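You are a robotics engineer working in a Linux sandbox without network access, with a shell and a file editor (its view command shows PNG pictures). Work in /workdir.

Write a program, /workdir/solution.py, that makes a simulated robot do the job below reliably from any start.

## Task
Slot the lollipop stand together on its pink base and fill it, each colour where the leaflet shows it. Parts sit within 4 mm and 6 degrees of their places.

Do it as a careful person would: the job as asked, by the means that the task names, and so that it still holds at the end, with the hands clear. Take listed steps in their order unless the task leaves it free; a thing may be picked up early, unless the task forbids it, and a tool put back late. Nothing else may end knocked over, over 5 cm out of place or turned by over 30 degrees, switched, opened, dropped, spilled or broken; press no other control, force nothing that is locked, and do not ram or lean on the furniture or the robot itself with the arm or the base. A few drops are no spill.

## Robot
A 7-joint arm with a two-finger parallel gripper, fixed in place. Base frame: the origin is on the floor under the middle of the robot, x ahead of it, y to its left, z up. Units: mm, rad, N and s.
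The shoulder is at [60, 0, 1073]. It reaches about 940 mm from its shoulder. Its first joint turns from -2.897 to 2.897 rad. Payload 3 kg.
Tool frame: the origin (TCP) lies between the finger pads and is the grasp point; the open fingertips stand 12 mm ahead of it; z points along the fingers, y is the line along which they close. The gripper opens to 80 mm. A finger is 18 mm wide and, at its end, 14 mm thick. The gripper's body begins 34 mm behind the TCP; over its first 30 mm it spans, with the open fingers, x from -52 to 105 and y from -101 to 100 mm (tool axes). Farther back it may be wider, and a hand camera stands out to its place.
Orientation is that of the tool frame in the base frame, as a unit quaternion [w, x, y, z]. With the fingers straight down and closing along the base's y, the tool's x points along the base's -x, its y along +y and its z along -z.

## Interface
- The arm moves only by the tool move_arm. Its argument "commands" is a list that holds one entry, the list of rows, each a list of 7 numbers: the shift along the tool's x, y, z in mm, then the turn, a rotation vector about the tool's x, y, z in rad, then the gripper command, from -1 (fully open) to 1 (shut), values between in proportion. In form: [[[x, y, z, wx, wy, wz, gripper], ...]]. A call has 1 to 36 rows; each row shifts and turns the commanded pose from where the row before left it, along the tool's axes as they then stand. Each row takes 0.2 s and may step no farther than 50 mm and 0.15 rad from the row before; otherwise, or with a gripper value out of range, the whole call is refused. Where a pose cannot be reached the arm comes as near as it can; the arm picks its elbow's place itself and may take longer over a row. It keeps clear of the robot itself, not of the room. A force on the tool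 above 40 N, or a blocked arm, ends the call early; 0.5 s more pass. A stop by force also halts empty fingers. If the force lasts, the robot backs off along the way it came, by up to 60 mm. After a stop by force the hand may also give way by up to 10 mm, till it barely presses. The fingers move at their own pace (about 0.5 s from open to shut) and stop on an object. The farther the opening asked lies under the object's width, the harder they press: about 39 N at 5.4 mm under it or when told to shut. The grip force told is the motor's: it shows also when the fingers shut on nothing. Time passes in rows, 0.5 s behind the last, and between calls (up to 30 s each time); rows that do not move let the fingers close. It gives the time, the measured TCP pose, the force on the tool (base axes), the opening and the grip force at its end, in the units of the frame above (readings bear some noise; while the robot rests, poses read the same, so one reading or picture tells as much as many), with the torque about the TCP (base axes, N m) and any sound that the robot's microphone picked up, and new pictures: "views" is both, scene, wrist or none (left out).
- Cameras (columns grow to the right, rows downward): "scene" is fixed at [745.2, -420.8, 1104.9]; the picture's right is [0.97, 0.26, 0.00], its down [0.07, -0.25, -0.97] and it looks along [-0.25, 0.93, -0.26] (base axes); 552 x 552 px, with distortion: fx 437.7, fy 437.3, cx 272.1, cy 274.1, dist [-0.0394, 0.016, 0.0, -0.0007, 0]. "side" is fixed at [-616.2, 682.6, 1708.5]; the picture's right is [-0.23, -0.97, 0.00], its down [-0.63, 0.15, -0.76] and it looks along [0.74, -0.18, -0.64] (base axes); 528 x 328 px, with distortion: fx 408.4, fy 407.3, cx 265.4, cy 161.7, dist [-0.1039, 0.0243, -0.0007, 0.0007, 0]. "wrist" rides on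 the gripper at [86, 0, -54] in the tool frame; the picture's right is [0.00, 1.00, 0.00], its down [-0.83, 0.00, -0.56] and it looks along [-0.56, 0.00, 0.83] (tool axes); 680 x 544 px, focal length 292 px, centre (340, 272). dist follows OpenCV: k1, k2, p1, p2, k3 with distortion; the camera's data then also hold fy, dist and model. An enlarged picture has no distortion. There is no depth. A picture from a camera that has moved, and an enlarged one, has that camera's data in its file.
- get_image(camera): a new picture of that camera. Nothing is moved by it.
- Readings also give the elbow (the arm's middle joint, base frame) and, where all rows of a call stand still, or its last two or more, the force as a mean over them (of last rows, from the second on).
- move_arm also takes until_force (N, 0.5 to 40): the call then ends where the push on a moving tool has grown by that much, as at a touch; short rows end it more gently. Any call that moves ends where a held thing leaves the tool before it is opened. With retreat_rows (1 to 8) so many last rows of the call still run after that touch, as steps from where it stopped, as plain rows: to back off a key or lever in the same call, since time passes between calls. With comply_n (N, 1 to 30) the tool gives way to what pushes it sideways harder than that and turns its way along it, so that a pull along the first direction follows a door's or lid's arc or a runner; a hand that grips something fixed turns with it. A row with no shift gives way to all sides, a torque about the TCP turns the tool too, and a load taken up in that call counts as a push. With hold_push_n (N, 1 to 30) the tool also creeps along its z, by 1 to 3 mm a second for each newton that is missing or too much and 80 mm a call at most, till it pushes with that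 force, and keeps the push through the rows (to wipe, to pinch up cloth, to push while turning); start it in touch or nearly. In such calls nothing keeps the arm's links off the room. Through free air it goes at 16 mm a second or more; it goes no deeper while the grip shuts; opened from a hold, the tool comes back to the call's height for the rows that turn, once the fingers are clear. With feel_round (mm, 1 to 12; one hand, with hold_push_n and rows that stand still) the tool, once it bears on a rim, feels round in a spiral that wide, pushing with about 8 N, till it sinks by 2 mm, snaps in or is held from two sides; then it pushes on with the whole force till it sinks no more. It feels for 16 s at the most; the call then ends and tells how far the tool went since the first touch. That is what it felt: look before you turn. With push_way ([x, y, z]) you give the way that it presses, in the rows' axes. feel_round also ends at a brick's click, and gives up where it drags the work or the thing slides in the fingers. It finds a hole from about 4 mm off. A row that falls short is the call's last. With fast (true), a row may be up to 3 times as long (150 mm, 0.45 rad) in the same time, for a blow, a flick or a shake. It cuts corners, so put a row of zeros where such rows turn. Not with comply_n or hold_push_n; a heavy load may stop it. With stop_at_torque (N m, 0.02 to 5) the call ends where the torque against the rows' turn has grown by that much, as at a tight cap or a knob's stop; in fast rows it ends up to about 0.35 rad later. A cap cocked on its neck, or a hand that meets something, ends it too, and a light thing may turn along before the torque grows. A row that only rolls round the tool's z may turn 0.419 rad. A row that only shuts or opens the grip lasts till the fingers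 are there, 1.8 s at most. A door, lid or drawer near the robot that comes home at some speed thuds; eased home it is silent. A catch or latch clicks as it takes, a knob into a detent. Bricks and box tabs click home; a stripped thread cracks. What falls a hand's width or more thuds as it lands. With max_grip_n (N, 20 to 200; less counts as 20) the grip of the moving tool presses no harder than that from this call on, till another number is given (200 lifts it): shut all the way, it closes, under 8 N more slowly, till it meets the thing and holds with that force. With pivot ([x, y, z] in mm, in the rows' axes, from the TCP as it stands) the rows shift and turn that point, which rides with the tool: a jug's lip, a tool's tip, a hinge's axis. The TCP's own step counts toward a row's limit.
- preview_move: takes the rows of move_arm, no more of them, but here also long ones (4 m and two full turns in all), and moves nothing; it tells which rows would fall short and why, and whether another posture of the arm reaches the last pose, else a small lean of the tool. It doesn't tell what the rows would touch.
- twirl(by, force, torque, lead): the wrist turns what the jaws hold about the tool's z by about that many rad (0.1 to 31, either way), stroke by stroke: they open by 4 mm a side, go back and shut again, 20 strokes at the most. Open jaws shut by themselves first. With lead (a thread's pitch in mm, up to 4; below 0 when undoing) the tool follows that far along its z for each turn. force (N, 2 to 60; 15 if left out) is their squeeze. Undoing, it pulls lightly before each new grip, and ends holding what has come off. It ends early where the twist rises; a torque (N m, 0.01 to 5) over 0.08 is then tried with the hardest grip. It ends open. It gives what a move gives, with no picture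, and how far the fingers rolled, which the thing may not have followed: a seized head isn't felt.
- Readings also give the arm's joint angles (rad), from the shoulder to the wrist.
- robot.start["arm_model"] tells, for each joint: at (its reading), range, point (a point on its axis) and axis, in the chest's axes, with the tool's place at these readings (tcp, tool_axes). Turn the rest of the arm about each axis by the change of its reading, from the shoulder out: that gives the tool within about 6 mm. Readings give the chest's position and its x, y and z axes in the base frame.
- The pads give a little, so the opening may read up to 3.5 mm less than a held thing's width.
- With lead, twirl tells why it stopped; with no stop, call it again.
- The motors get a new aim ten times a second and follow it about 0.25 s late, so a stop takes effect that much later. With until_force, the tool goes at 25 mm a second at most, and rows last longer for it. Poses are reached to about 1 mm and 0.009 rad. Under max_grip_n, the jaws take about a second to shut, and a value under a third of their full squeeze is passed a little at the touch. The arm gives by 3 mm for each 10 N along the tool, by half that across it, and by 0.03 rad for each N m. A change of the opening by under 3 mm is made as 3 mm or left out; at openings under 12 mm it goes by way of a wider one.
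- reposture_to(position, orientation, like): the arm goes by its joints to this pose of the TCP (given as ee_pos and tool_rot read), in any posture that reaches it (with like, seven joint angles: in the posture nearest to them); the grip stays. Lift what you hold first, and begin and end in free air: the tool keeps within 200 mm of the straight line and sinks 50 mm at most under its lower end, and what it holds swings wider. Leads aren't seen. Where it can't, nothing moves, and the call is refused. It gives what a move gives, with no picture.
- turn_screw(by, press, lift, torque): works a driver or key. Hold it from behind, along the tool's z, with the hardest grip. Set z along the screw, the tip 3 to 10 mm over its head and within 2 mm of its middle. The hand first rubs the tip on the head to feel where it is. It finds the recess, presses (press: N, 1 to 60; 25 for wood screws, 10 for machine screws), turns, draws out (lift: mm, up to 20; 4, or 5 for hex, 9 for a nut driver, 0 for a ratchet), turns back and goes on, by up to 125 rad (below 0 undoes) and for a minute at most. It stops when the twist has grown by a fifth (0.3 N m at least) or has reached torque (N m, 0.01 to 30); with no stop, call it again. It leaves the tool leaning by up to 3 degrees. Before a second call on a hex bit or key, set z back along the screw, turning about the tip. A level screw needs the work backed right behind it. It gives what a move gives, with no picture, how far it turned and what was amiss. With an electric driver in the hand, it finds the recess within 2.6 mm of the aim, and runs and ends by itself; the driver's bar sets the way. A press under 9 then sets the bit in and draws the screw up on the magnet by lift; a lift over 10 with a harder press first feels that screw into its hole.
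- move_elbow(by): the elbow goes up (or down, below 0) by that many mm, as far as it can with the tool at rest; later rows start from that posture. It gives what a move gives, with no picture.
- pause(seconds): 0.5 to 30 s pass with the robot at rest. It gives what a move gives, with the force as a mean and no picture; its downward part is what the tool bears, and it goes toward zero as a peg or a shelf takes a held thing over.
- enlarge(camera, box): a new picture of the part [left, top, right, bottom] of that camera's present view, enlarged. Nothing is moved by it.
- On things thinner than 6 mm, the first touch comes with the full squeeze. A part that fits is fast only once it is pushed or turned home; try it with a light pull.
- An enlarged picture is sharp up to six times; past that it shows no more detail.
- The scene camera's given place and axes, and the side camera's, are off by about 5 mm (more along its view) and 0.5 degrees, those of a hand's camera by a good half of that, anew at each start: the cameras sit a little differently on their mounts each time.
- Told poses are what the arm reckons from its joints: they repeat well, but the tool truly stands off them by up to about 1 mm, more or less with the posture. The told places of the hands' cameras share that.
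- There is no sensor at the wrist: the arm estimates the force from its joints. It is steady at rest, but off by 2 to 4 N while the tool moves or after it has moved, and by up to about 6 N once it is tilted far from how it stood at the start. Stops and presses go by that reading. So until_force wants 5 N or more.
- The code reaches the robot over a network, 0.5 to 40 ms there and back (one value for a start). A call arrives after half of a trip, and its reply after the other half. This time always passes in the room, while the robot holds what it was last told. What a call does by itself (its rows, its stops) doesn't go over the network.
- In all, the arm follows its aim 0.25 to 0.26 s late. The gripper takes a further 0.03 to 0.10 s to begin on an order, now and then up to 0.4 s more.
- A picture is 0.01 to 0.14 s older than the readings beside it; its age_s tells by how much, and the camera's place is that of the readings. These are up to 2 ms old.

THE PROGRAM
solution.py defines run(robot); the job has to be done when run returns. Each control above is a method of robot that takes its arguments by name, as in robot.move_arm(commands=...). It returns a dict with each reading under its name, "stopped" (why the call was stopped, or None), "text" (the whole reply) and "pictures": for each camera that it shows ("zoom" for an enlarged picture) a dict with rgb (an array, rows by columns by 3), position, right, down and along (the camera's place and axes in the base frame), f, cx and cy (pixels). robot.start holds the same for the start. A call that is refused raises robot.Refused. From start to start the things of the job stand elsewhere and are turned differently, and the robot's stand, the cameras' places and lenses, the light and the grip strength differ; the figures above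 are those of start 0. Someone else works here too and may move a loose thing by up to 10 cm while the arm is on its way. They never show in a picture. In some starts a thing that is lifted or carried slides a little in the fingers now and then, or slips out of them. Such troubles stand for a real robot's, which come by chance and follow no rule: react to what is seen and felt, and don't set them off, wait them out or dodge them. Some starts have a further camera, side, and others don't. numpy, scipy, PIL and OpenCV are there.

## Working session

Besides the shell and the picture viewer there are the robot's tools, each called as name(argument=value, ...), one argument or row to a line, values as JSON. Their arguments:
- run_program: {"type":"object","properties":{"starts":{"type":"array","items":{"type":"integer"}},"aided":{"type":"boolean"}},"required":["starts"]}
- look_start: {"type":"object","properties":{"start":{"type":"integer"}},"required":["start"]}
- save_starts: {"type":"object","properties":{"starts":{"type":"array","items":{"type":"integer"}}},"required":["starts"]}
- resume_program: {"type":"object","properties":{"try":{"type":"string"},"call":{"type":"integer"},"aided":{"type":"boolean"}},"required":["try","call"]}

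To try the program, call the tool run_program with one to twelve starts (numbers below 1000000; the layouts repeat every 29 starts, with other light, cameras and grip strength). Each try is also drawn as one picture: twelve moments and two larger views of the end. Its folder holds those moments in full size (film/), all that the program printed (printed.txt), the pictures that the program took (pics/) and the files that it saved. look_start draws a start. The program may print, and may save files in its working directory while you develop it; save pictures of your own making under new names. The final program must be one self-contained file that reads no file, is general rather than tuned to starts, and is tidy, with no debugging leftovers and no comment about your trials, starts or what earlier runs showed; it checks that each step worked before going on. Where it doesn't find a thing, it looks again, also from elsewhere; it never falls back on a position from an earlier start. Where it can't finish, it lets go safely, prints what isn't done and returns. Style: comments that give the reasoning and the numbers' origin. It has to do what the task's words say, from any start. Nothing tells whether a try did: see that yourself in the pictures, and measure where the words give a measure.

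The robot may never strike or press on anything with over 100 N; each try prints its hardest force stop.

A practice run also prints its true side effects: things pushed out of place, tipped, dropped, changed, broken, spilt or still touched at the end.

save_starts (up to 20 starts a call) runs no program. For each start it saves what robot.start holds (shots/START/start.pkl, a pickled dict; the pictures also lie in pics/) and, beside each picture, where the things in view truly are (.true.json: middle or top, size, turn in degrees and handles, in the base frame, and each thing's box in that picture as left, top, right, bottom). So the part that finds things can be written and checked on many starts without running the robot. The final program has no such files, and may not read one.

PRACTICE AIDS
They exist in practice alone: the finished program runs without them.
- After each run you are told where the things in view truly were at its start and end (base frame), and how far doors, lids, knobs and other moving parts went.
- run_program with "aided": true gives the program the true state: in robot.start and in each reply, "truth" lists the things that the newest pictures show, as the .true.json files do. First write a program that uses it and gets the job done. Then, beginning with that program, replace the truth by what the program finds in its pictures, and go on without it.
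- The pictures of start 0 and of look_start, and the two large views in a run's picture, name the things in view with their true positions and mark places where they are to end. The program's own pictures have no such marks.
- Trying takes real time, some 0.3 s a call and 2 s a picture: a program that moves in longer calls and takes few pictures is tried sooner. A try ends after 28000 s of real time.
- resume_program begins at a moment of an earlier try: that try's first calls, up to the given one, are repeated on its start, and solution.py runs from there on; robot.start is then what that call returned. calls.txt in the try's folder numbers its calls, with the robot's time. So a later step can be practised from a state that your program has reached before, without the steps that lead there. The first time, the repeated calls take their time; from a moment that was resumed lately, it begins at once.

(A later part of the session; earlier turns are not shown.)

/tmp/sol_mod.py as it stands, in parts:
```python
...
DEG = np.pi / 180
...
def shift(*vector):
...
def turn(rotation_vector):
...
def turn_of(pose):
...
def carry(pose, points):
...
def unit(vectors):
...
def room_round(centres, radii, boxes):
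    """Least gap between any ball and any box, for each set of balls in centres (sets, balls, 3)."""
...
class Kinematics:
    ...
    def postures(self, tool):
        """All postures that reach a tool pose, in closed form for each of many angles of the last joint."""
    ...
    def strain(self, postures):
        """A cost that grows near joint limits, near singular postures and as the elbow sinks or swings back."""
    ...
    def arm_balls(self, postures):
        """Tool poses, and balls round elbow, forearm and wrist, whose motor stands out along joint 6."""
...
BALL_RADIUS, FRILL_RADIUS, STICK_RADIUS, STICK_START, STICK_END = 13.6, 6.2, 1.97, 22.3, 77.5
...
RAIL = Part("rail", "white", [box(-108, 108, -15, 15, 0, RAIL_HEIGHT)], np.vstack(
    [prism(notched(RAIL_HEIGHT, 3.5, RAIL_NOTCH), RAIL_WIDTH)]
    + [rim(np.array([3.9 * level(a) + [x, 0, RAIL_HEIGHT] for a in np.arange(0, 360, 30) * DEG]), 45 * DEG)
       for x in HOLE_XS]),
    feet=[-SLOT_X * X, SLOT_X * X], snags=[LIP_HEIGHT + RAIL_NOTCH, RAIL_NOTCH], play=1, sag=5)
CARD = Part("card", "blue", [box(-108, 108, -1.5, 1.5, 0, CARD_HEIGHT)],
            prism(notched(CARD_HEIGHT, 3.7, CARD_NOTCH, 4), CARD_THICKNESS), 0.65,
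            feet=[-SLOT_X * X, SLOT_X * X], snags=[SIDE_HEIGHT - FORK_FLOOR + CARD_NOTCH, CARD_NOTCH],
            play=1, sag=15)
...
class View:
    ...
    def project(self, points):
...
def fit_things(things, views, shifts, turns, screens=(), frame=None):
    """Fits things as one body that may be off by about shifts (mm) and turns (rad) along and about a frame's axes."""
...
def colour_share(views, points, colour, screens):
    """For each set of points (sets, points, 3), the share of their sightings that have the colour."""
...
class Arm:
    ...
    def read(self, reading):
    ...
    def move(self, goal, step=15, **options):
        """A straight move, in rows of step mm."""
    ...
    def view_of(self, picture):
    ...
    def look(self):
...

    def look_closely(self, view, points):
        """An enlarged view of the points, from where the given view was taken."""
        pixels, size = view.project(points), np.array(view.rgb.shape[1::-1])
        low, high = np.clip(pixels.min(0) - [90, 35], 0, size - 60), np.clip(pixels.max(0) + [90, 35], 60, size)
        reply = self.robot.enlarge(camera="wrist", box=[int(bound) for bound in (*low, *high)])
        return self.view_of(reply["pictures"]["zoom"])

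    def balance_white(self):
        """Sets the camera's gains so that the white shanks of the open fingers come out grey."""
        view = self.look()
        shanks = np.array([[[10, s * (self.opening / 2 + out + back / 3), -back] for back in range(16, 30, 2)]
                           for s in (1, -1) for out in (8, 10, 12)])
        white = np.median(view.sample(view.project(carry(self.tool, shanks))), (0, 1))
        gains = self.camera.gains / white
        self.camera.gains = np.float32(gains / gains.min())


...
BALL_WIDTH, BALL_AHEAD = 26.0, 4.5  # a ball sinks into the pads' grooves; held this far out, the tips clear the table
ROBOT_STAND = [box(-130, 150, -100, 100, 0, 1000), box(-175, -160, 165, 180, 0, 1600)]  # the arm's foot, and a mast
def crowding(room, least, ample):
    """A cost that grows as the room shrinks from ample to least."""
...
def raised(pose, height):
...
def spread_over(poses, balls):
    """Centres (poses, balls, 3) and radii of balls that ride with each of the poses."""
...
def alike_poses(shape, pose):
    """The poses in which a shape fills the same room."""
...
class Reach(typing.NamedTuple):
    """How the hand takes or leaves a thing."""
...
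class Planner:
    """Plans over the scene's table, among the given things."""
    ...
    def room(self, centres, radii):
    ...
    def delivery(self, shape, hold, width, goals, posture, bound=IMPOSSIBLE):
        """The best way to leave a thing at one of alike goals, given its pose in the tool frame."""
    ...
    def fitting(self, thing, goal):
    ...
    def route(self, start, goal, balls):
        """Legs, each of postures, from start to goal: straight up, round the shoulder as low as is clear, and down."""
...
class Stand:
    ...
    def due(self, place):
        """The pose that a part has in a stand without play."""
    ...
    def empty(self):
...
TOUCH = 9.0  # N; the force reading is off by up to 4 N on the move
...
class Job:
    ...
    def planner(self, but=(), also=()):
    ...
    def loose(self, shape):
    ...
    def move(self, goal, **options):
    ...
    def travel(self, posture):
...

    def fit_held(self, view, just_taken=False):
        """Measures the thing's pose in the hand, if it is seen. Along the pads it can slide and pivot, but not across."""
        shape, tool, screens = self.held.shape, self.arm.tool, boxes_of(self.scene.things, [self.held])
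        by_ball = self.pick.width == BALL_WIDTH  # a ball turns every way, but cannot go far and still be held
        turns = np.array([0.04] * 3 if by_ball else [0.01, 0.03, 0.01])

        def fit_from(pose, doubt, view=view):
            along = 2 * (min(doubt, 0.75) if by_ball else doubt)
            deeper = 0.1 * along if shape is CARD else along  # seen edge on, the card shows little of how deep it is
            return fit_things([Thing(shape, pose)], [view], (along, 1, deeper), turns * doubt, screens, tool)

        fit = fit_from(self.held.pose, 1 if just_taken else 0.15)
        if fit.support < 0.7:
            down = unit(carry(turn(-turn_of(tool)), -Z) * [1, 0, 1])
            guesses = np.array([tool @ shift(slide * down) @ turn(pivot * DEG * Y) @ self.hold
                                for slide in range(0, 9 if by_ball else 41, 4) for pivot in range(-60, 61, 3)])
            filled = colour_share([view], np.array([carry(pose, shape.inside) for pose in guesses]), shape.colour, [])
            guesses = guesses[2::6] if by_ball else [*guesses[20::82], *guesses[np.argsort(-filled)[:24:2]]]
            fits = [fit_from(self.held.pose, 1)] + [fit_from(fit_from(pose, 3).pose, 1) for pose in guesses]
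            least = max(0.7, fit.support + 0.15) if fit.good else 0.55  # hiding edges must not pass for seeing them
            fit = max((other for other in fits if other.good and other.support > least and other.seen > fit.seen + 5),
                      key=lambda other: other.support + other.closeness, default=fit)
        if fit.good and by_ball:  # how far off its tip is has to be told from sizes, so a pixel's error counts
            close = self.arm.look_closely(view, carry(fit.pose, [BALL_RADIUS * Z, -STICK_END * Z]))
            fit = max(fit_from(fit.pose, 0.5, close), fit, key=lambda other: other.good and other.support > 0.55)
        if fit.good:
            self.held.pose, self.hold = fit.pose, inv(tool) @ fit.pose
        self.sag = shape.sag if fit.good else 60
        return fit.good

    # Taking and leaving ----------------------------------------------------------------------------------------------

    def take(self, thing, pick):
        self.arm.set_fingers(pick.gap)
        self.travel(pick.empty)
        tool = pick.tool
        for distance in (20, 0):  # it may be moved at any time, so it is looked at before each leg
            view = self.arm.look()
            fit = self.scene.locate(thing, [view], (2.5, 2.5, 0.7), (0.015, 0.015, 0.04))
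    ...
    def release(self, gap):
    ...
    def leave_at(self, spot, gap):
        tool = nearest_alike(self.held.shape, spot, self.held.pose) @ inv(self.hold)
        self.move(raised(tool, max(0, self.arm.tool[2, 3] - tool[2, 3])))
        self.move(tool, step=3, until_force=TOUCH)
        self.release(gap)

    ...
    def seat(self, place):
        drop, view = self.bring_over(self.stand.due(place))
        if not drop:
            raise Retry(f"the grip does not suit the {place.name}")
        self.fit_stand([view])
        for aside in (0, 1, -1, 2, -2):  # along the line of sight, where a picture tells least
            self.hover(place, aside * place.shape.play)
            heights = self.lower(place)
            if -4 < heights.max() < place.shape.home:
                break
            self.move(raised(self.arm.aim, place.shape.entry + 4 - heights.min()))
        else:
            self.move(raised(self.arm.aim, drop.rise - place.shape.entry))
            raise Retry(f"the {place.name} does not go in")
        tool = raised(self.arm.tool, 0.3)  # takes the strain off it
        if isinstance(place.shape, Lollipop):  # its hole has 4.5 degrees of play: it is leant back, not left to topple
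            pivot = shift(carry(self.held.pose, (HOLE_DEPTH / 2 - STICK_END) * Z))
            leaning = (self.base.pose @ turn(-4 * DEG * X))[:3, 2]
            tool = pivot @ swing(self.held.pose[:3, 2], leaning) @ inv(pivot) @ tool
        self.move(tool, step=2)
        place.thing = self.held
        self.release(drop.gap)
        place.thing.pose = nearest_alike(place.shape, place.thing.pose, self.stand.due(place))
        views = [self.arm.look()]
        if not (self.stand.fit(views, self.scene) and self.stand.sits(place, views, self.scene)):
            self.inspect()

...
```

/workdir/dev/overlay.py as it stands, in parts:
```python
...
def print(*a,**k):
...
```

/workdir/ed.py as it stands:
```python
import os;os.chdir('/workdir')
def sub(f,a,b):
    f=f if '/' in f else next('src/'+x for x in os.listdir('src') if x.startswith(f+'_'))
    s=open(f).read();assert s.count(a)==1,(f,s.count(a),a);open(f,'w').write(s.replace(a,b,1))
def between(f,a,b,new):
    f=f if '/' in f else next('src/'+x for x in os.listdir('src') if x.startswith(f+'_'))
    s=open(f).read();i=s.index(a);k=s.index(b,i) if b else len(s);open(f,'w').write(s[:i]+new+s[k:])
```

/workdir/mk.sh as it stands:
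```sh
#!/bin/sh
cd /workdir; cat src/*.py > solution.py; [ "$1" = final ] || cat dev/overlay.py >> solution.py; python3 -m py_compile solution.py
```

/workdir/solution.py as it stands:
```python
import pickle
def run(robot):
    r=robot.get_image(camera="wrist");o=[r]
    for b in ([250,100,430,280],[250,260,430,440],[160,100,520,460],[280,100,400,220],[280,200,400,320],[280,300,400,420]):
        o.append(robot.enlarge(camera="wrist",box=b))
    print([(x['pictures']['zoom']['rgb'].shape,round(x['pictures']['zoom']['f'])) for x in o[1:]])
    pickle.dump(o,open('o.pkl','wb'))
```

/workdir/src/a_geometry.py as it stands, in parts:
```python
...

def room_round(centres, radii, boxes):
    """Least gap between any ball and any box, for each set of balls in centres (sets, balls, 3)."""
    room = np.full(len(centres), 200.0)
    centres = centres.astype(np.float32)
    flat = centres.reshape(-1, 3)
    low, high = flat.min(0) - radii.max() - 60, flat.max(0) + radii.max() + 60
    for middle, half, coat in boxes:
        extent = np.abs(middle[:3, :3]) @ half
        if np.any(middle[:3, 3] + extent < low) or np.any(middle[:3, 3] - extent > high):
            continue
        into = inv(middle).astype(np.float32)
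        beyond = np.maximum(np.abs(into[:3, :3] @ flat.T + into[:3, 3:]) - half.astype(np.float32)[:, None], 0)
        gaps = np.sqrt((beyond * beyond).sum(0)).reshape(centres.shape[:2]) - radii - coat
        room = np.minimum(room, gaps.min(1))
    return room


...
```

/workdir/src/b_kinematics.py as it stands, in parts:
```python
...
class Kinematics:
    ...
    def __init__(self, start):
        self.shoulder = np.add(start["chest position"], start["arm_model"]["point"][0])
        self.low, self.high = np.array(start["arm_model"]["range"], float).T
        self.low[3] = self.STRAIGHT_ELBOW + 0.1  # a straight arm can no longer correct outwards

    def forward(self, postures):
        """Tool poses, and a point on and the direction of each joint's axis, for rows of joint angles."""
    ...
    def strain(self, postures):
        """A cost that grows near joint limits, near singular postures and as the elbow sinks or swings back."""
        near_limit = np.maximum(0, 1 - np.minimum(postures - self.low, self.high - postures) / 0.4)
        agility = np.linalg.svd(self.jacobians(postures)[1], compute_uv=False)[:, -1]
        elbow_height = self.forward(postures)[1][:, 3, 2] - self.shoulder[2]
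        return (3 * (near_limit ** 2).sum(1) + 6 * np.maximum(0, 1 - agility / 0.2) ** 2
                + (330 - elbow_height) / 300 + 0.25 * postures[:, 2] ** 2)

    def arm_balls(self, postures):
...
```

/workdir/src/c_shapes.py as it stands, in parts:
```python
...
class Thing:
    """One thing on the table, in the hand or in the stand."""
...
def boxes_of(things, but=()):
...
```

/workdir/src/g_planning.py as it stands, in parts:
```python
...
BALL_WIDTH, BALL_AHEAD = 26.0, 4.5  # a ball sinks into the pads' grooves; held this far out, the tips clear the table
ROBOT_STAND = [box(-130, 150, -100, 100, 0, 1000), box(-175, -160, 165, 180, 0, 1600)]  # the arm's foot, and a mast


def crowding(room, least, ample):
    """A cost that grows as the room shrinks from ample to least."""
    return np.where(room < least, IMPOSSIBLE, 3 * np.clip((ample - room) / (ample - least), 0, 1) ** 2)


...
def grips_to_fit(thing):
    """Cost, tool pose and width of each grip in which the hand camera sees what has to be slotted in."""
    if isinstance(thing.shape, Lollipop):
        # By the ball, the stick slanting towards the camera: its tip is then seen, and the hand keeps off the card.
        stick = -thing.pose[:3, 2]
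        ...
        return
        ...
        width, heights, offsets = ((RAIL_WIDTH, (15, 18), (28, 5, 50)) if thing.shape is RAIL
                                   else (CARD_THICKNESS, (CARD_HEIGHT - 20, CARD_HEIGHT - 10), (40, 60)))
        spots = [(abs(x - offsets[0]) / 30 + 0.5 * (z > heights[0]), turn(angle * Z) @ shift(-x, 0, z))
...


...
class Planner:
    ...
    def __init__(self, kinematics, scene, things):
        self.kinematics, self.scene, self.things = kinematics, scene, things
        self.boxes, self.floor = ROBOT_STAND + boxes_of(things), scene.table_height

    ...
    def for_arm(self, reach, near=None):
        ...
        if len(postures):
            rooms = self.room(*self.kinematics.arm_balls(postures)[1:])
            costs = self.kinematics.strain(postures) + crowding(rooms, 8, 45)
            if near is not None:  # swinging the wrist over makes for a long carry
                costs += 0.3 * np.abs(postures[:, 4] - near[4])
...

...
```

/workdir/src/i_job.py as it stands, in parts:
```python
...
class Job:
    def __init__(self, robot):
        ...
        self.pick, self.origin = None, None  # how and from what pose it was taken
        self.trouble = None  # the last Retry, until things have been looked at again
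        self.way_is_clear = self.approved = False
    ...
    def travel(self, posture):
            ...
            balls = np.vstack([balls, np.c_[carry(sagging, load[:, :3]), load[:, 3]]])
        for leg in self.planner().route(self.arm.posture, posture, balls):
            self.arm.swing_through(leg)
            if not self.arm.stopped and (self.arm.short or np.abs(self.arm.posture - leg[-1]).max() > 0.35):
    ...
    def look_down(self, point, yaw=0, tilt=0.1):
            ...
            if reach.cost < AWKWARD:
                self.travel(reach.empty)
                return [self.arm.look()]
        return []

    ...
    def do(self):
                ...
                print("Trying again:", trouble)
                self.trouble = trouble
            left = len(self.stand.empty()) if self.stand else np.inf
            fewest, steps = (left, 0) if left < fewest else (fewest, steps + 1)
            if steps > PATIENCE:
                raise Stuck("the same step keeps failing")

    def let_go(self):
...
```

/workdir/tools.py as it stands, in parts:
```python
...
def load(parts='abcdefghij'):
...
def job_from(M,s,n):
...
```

View /workdir/v/m.png

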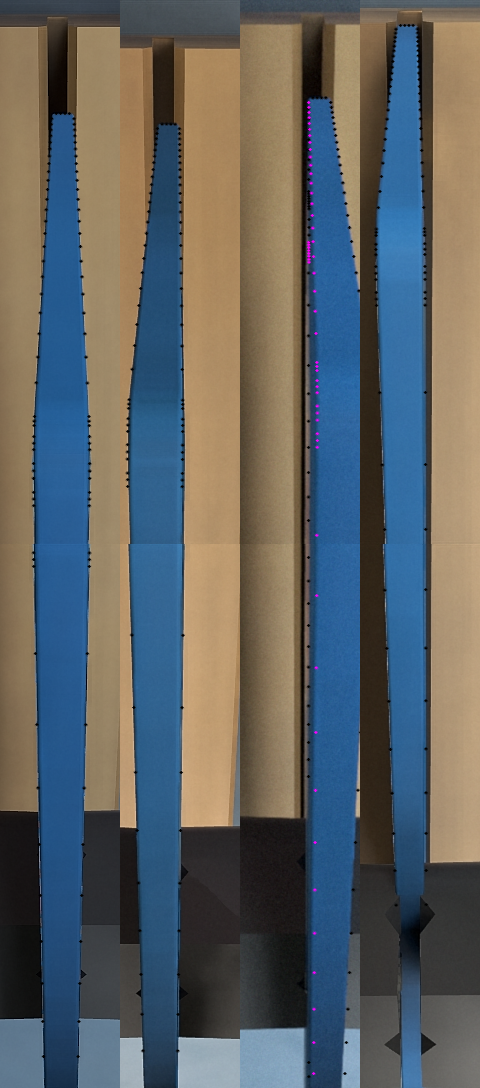

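```bash
cd /workdir && python3 - <<'E'
from ed import *
between('f','    def look_closely','    def balance_white','''    def look_closely(self, view, points):
        """Enlarged views of the points, from where the given view was taken, in tiles that are enlarged about threefold."""
        pixels, size = view.project(points), np.array(view.rgb.shape[1::-1])
        left, top = np.clip(pixels.min(0) - [90, 35], 0, size - 60)
        right, bottom = np.clip(pixels.max(0) + [90, 35], 60, size)
        rows = np.linspace(top, bottom, 2 + int((bottom - top) / 230))
        replies = (self.robot.enlarge(camera="wrist", box=[int(left), int(upper), int(right), int(lower)])
                   for upper, lower in zip(rows, rows[1:]))
        return [self.view_of(reply["pictures"]["zoom"]) for reply in replies]

''')
between('i','    def fit_held','    # Taking and leaving','''    def fit_held(self, view, just_taken=False):
        """Measures the thing's pose in the hand, if it is seen. Along the pads it can slide and pivot, but not across."""
        shape, tool, screens = self.held.shape, self.arm.tool, boxes_of(self.scene.things, [self.held])
        by_ball = self.pick.width == BALL_WIDTH  # a ball turns every way, but cannot go far and still be held
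        turns, views = np.array([0.04] * 3 if by_ball else [0.01, 0.03, 0.01]), [view]

        def fit_from(pose, doubt):
            along = 2 * (min(doubt, 0.75) if by_ball else doubt)
            deeper = 0.1 * along if shape is CARD and view in views else along  # edge on, it shows little of its depth
            return fit_things([Thing(shape, pose)], views, (along, 1, deeper), turns * doubt, screens, tool)

        fit = fit_from(self.held.pose, 1 if just_taken else 0.15)
        if fit.support < 0.7 and shape is CARD:
            corner = min(carry(self.held.pose, shape.balls[:, :3]), key=lambda point: view.project(point)[1])
            views = self.arm.look_closely(view, [corner, tool[:3, 3]])
            fit = fit_from(self.held.pose, 0.5)
        if fit.support < 0.7:
            down = unit(carry(turn(-turn_of(tool)), -Z) * [1, 0, 1])
            slides, pivots = (range(0, 9, 4), range(-54, 55, 18)) if by_ball else (range(0, 41, 4), range(-30, 31, 3))
            guesses = np.array([tool @ shift(slide * down) @ turn(pivot * DEG * Y) @ self.hold
                                for slide in slides for pivot in pivots])
            if not by_ball:
                filled = colour_share(views, np.array([carry(pose, shape.inside) for pose in guesses]), shape.colour, [])
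                guesses = [*guesses[len(pivots) // 2::len(pivots)], *guesses[np.argsort(-filled)[:24:2]]]
            fits = [fit_from(self.held.pose, 1)] + [fit_from(fit_from(pose, 3).pose, 1) for pose in guesses]
            least = max(0.7, fit.support + 0.15) if fit.good else 0.55  # hiding edges must not pass for seeing them
            fit = max((other for other in fits if other.good and other.support > least and other.seen > fit.seen + 5),
                      key=lambda other: other.support + other.closeness, default=fit)
        if fit.good and by_ball:  # how far off its tip is has to be told from sizes, so a pixel's error counts
            views = self.arm.look_closely(view, carry(fit.pose, [BALL_RADIUS * Z, -STICK_END * Z]))
            fit = max(fit_from(fit.pose, 0.5), fit, key=lambda other: other.good and other.support > 0.55)
        if fit.good:
            self.held.pose, self.hold = fit.pose, inv(tool) @ fit.pose
        self.sag = shape.sag if fit.good else 60
        return fit.good

''')
sub('i','''        self.move(tool, step=3, until_force=TOUCH)
        self.release(gap)''','''        self.move(raised(tool, -30), step=2.5, until_force=TOUCH)
        self.move(raised(self.arm.tool, 0.3))  # takes the strain off it
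        self.release(gap)''')
sub('i',"        tool = raised(self.arm.tool, 0.3)  # takes the strain off it\n","        tool = raised(self.arm.tool, 0.3)\n")
E
cat dev/t_held.py; cat > /tmp/w3.py <<'E'
import sys;sys.path.insert(0,'/workdir')
from tools import *
np.set_printoptions(precision=1,suppress=True,linewidth=200)
M=load();from sol_mod import *
ra=Planner.rooms_along
def f(self,P,b):
    r=ra(self,P,b);t,c,rr=self.kinematics.arm_balls(np.array(P));print('   ',len(P),r.min().round(),r.argmin(),len(r),t[[0,-1],2,3],'arm',self.room(c,rr).min().round(),'hand/stand',room_round(*spread_over(t,b),ROBOT_STAND).min().round());return r
j,v,D=job_from(M,1,51);p=j.stand.places[3];t=j.loose(RAIL)[0];pick=j.planner([t]).fitting(t,j.stand.due(p));print(j.arm.posture,pick.empty)
Planner.rooms_along=f;j.arm.swing_through=None
try: j.travel(pick.empty)
except Exception as e: print(e)
j,v,D=job_from(M,25,100);p=j.stand.places[8];j.pick=Reach(width=26);j.sag=10
drop=j.planner().delivery(j.held.shape,j.hold,26,alike_poses(j.held.shape,j.stand.due(p)),j.arm.posture);print(j.arm.posture,drop.laden)
try: j.travel(drop.laden)
except Exception as e: print(e)
E
python3 /tmp/w3.py
```

```text
# benchmark of the in-hand fit on logged just-taken views, with disturbed beliefs
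import sys;sys.path.insert(0,'/workdir')
from tools import *
import cv2,re,time
np.set_printoptions(precision=1,suppress=True,linewidth=200)
M=load();from sol_mod import *
rng=np.random.default_rng(1)
for s in sys.argv[2:]:
    for n in re.findall(r'held (?:%s).* v (\d+) sup.*\n.*(?:SEAT|Not fin)'%sys.argv[1],open(run_dir(s)+'/log.txt').read()):
        j,v,D=job_from(M,s,int(n));sh=j.held.shape
        if isinstance(sh,Lollipop):
            z=v;j,v,D=job_from(M,s,int(n)-1);j.arm.look_closely=lambda *a:z
        j.pick=Reach(width=BALL_WIDTH if isinstance(sh,Lollipop) else 30);h0=j.hold;t0=time.time()
        ok=j.fit_held(v,True);ref=j.hold;f=fit_things([j.held],[v],.3,.005,[],D['tool'])
        c=carry(j.held.pose,{'side':[0,0,87.5],'rail':[0,0,11],'card':[0,0,46]}.get(sh.name,[0,0,-31.8]));x=min(D['truth'],key=lambda t:norm(c-t['centre']))
        out=[]
        for k in range(6):
            if isinstance(sh,Lollipop): j.hold=shift(rng.normal(size=3)*[2.5,.5,2.5])@shift(ref[:3,3])@turn(rng.normal(size=3)*.08)@shift(-ref[:3,3])@ref
            else: j.hold=turn(rng.normal()*.1*Y)@shift(rng.normal()*1,0,-rng.random()*(10 if sh is RAIL else 25))@ref
            j.held.pose=D['tool']@j.hold
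            out.append(norm(carry(j.hold,sh.feet)-carry(ref,sh.feet),axis=1).max() if j.fit_held(v,True) else -1)
        print(s,n,sh.name[:3],ok,'sup %.2f cl %.2f'%(f.support,f.closeness),'at',ref[:3,3],'err',c-x['centre'],'tilt %.1f'%(np.arccos(j.held.pose[2,2] if 0 else (D['tool']@ref)[2,2])/DEG-x['tilt']),np.array(out),'%.1fs'%(time.time()-t0))
[ 1.1  0.3  0.   2.3 -0.   0.6 -1.1] [ 2.4  0.3 -1.2  2.8  0.9  0.3  1.3]
    2 41.0 0 2 [859.1 859.1] arm 132.0 hand/stand 200.0
    2 32.0 0 2 [814.3 814.3] arm 32.0 hand/stand 200.0
    5 41.0 0 8 [859.1 859.1] arm 132.0 hand/stand 200.0
    5 32.0 0 8 [814.3 814.3] arm 32.0 hand/stand 200.0
    8 -6.0 6 58 [859.1 814.3] arm 32.0 hand/stand 200.0
    5 41.0 0 8 [859.1 859.1] arm 132.0 hand/stand 200.0
    5 19.0 12 13 [814.3 854.6] arm 19.0 hand/stand 108.0
    8 -6.0 6 61 [859.1 854.6] arm 19.0 hand/stand 111.0
    5 41.0 0 8 [859.1 888.9] arm 132.0 hand/stand 200.0
    5 -21.0 16 17 [814.3 884.6] arm -21.0 hand/stand 107.0
    8 -21.0 62 63 [888.9 884.6] arm -21.0 hand/stand 107.0
    5 41.0 0 12 [859.1 918.8] arm 132.0 hand/stand 200.0
    5 -68.0 27 28 [814.3 919.5] arm -68.0 hand/stand 91.0
    8 -68.0 73 74 [918.8 919.5] arm -68.0 hand/stand 91.0
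    5 41.0 0 16 [859.1 948.7] arm 132.0 hand/stand 200.0
    5 -94.0 35 36 [814.3 978. ] arm -94.0 hand/stand 90.0
    8 -94.0 76 77 [948.7 978. ] arm -94.0 hand/stand 115.0
    5 41.0 0 20 [859.1 988.6] arm 132.0 hand/stand 200.0
    5 -105.0 37 42 [ 814.3 1041.3] arm -105.0 hand/stand 95.0
    8 -105.0 78 79 [ 988.6 1041.3] arm -105.0 hand/stand 137.0
    5 41.0 0 24 [ 859.1 1038.5] arm 132.0 hand/stand 200.0
    5 -105.0 37 50 [ 814.3 1104.7] arm -105.0 hand/stand 98.0
    8 -94.0 77 78 [1038.5 1104.7] arm -94.0 hand/stand 156.0
    5 41.0 0 32 [ 859.1 1098.3] arm 132.0 hand/stand 200.0
    5 -105.0 35 55 [ 814.3 1166.5] arm -99.0 hand/stand 109.0
    8 -85.0 75 77 [1098.3 1166.5] arm -82.0 hand/stand 178.0
there is no clear way
[ 0.1  1.  -0.1  1.2  0.3  1.6  0.2] [ 2.3  0.7 -1.2  2.5  0.3 -0.1  0.8]
    2 40.0 0 2 [809.2 809.2] arm 200.0 hand/stand 200.0
    2 17.0 0 2 [919.7 919.7] arm 17.0 hand/stand 200.0
    5 40.0 0 8 [809.2 809.2] arm 200.0 hand/stand 200.0
    5 17.0 0 8 [919.7 919.7] arm 17.0 hand/stand 200.0
    7 -22.0 63 87 [809.2 919.7] arm 17.0 hand/stand 200.0
    5 40.0 0 16 [809.2 919.5] arm 200.0 hand/stand 200.0
    5 17.0 0 8 [919.7 919.7] arm 17.0 hand/stand 200.0
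    7 -13.0 52 86 [919.5 919.7] arm 17.0 hand/stand 200.0
    5 40.0 0 20 [809.2 949.4] arm 200.0 hand/stand 200.0
    5 7.0 7 8 [919.7 949.3] arm 7.0 hand/stand 200.0
    7 -13.0 52 87 [949.4 949.3] arm 7.0 hand/stand 200.0
    5 40.0 0 24 [809.2 979.4] arm 200.0 hand/stand 200.0
    5 -5.0 11 12 [919.7 978.9] arm -5.0 hand/stand 200.0
    7 -5.0 85 86 [979.4 978.9] arm -5.0 hand/stand 200.0
    5 40.0 0 28 [ 809.2 1009.3] arm 200.0 hand/stand 200.0
    5 -18.0 15 16 [ 919.7 1008.6] arm -18.0 hand/stand 200.0
    7 -18.0 87 88 [1009.3 1008.6] arm -18.0 hand/stand 200.0
    5 40.0 0 32 [ 809.2 1049.2] arm 200.0 hand/stand 200.0
    5 -37.0 19 20 [ 919.7 1048.3] arm -37.0 hand/stand 200.0
    7 -37.0 87 88 [1049.2 1048.3] arm -37.0 hand/stand 200.0
    5 40.0 0 36 [ 809.2 1099. ] arm 200.0 hand/stand 200.0
    5 -52.0 25 26 [ 919.7 1098. ] arm -52.0 hand/stand 200.0
    7 -52.0 85 86 [1099. 1098.] arm -52.0 hand/stand 200.0
    5 40.0 0 43 [ 809.2 1158.7] arm 175.0 hand/stand 200.0
    5 -67.0 32 33 [ 919.7 1158.1] arm -67.0 hand/stand 200.0
    7 -67.0 85 86 [1158.7 1158.1] arm -67.0 hand/stand 200.0
there is no clear way
```

```bash
cd /workdir && python3 - <<'E'
from ed import *
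sub('g','''            rooms = self.room(*self.kinematics.arm_balls(postures)[1:])
            costs = self.kinematics.strain(postures) + crowding(rooms, 8, 45)
''','''            balls = self.kinematics.arm_balls(postures)[1:]
            costs = self.kinematics.strain(postures) + crowding(self.room(*balls), 8, 45)
            costs += crowding(room_round(*balls, [MAST], within=110), 60, 110)  # the elbow nears it as the hand rises
''')
between('g','ROBOT_STAND = ','\n\n\ndef crowding','''ARM_FOOT, MAST = box(-130, 150, -100, 100, 0, 1000), box(-175, -160, 165, 180, 0, 1600)  # as the room cameras show them''')
sub('g',"ROBOT_STAND + boxes_of(things)","[ARM_FOOT, MAST] + boxes_of(things)")
sub('a','''def room_round(centres, radii, boxes):
    """Least gap between any ball and any box, for each set of balls in centres (sets, balls, 3)."""''','''def room_round(centres, radii, boxes, within=60):
    """Least gap between any ball and any box that is near, for each set of balls in centres (sets, balls, 3)."""''')
sub('a',"radii.max() - 60, flat.max(0) + radii.max() + 60","radii.max() - within, flat.max(0) + radii.max() + within")
sub('b','''        """A cost that grows near joint limits, near singular postures and as the elbow sinks or swings back."""''','''        """A cost that grows near joint limits, singular postures and failed ones, and as the elbow sinks or swings."""''')
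sub('b','''                + (330 - elbow_height) / 300 + 0.25 * postures[:, 2] ** 2)''','''                + (330 - elbow_height) / 300 + 0.25 * postures[:, 2] ** 2
                + sum(1.5 * np.exp(-2 * ((postures - failed) ** 2).sum(1)) for failed in self.failed))''')
sub('b','''can no longer correct outwards
''','''can no longer correct outwards
        self.failed = []  # postures in which the present step has gone wrong
''')
sub('i','''        for leg in self.planner().route(self.arm.posture, posture, balls):
''','''        self.heading_for = posture
        for leg in self.planner().route(self.arm.posture, posture, balls):
''')
sub('i','''                self.trouble = trouble
            left = len(self.stand.empty()) if self.stand else np.inf
            fewest, steps = (left, 0) if left < fewest else (fewest, steps + 1)
''','''                self.trouble = trouble
                self.arm.kinematics.failed.append(self.heading_for)
            steps += 1
            if self.stand and len(self.stand.empty()) < fewest:
                fewest, steps, self.arm.kinematics.failed = len(self.stand.empty()), 0, []
''')
sub('i','''        self.trouble = None  # the last''','''        self.heading_for = self.arm.posture  # the end of the last route
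        self.trouble = None  # the last''')
E
sed -i "s/ROBOT_STAND/[MAST]/" /tmp/w3.py; python3 /tmp/w3.py | tail -22;  python3 dev/t_held.py 'card' 025_start4 025_start9 025_start7 027_start24 027_start15 027_start23 2>&1 | tail -8 | cut -c1-200
```

```text
[ 0.1  1.  -0.1  1.2  0.3  1.6  0.2] [ 1.   0.2  0.   2.3  2.1  0.3 -2.3]
    2 40.0 0 2 [809.2 809.2] arm 200.0 hand/stand 200.0
    2 18.0 0 2 [919.7 919.7] arm 168.0 hand/stand 200.0
    5 40.0 0 8 [809.2 809.2] arm 200.0 hand/stand 200.0
    5 18.0 0 8 [919.7 919.7] arm 168.0 hand/stand 200.0
    8 -7.0 55 74 [809.2 919.7] arm 123.0 hand/stand 200.0
    5 40.0 0 16 [809.2 919.5] arm 200.0 hand/stand 200.0
    5 18.0 0 8 [919.7 919.7] arm 168.0 hand/stand 200.0
    8 -15.0 54 72 [919.5 919.7] arm 150.0 hand/stand 200.0
    5 40.0 0 20 [809.2 949.4] arm 200.0 hand/stand 200.0
    5 18.0 0 8 [919.7 949.5] arm 168.0 hand/stand 200.0
    8 -0.0 53 73 [949.4 949.5] arm 176.0 hand/stand 200.0
    5 40.0 0 24 [809.2 979.4] arm 200.0 hand/stand 200.0
    5 18.0 0 12 [919.7 979.3] arm 168.0 hand/stand 200.0
    8 3.0 49 73 [979.4 979.3] arm 186.0 hand/stand 200.0
    5 40.0 0 28 [ 809.2 1009.3] arm 200.0 hand/stand 200.0
    5 18.0 0 16 [ 919.7 1009.1] arm 168.0 hand/stand 200.0
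    8 11.0 59 73 [1009.3 1009.1] arm 190.0 hand/stand 200.0
    5 40.0 0 32 [ 809.2 1049.2] arm 200.0 hand/stand 200.0
    5 18.0 0 20 [ 919.7 1048.8] arm 168.0 hand/stand 200.0
    8 44.0 56 73 [1049.2 1048.8] arm 197.0 hand/stand 200.0
type object 'R' has no attribute 'move_arm'
    views = self.arm.look_closely(view, [corner, tool[:3, 3]])
  File "/tmp/sol_mod.py", line 999, in look_closely
    return [self.view_of(reply["pictures"]["zoom"]) for reply in replies]
                                                                 ^^^^^^^
  File "/tmp/sol_mod.py", line 997, in <genexpr>
    replies = (self.robot.enlarge(camera="wrist", box=[int(left), int(upper), int(right), int(lower)])
               ^^^^^^^^^^^^^^^^^^
AttributeError: type object 'R' has no attribute 'enlarge'
```

```bash
cd /workdir && python3 - <<'E'
from ed import *
sub('i',"        self.heading_for = posture\n","        self.on_trial = [posture]\n")
sub('i',"self.arm.kinematics.failed.append(self.heading_for)","self.arm.kinematics.failed += self.on_trial")
sub('i',"        self.heading_for = self.arm.posture  # the end of the last route\n","        self.on_trial = []  # the posture to blame if something now goes wrong\n")
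sub('i','''                self.travel(reach.empty)
                return [self.arm.look()]''','''                self.travel(reach.empty)
                self.on_trial = []
                return [self.arm.look()]''')
s=open('src/i_job.py').read().replace('on_trial','to_blame');open('src/i_job.py','w').write(s)
sub('g',"(CARD_HEIGHT - 20, CARD_HEIGHT - 10)","(CARD_HEIGHT - 26, CARD_HEIGHT - 14)")
E
./mk.sh
```

```text
(no output)
```

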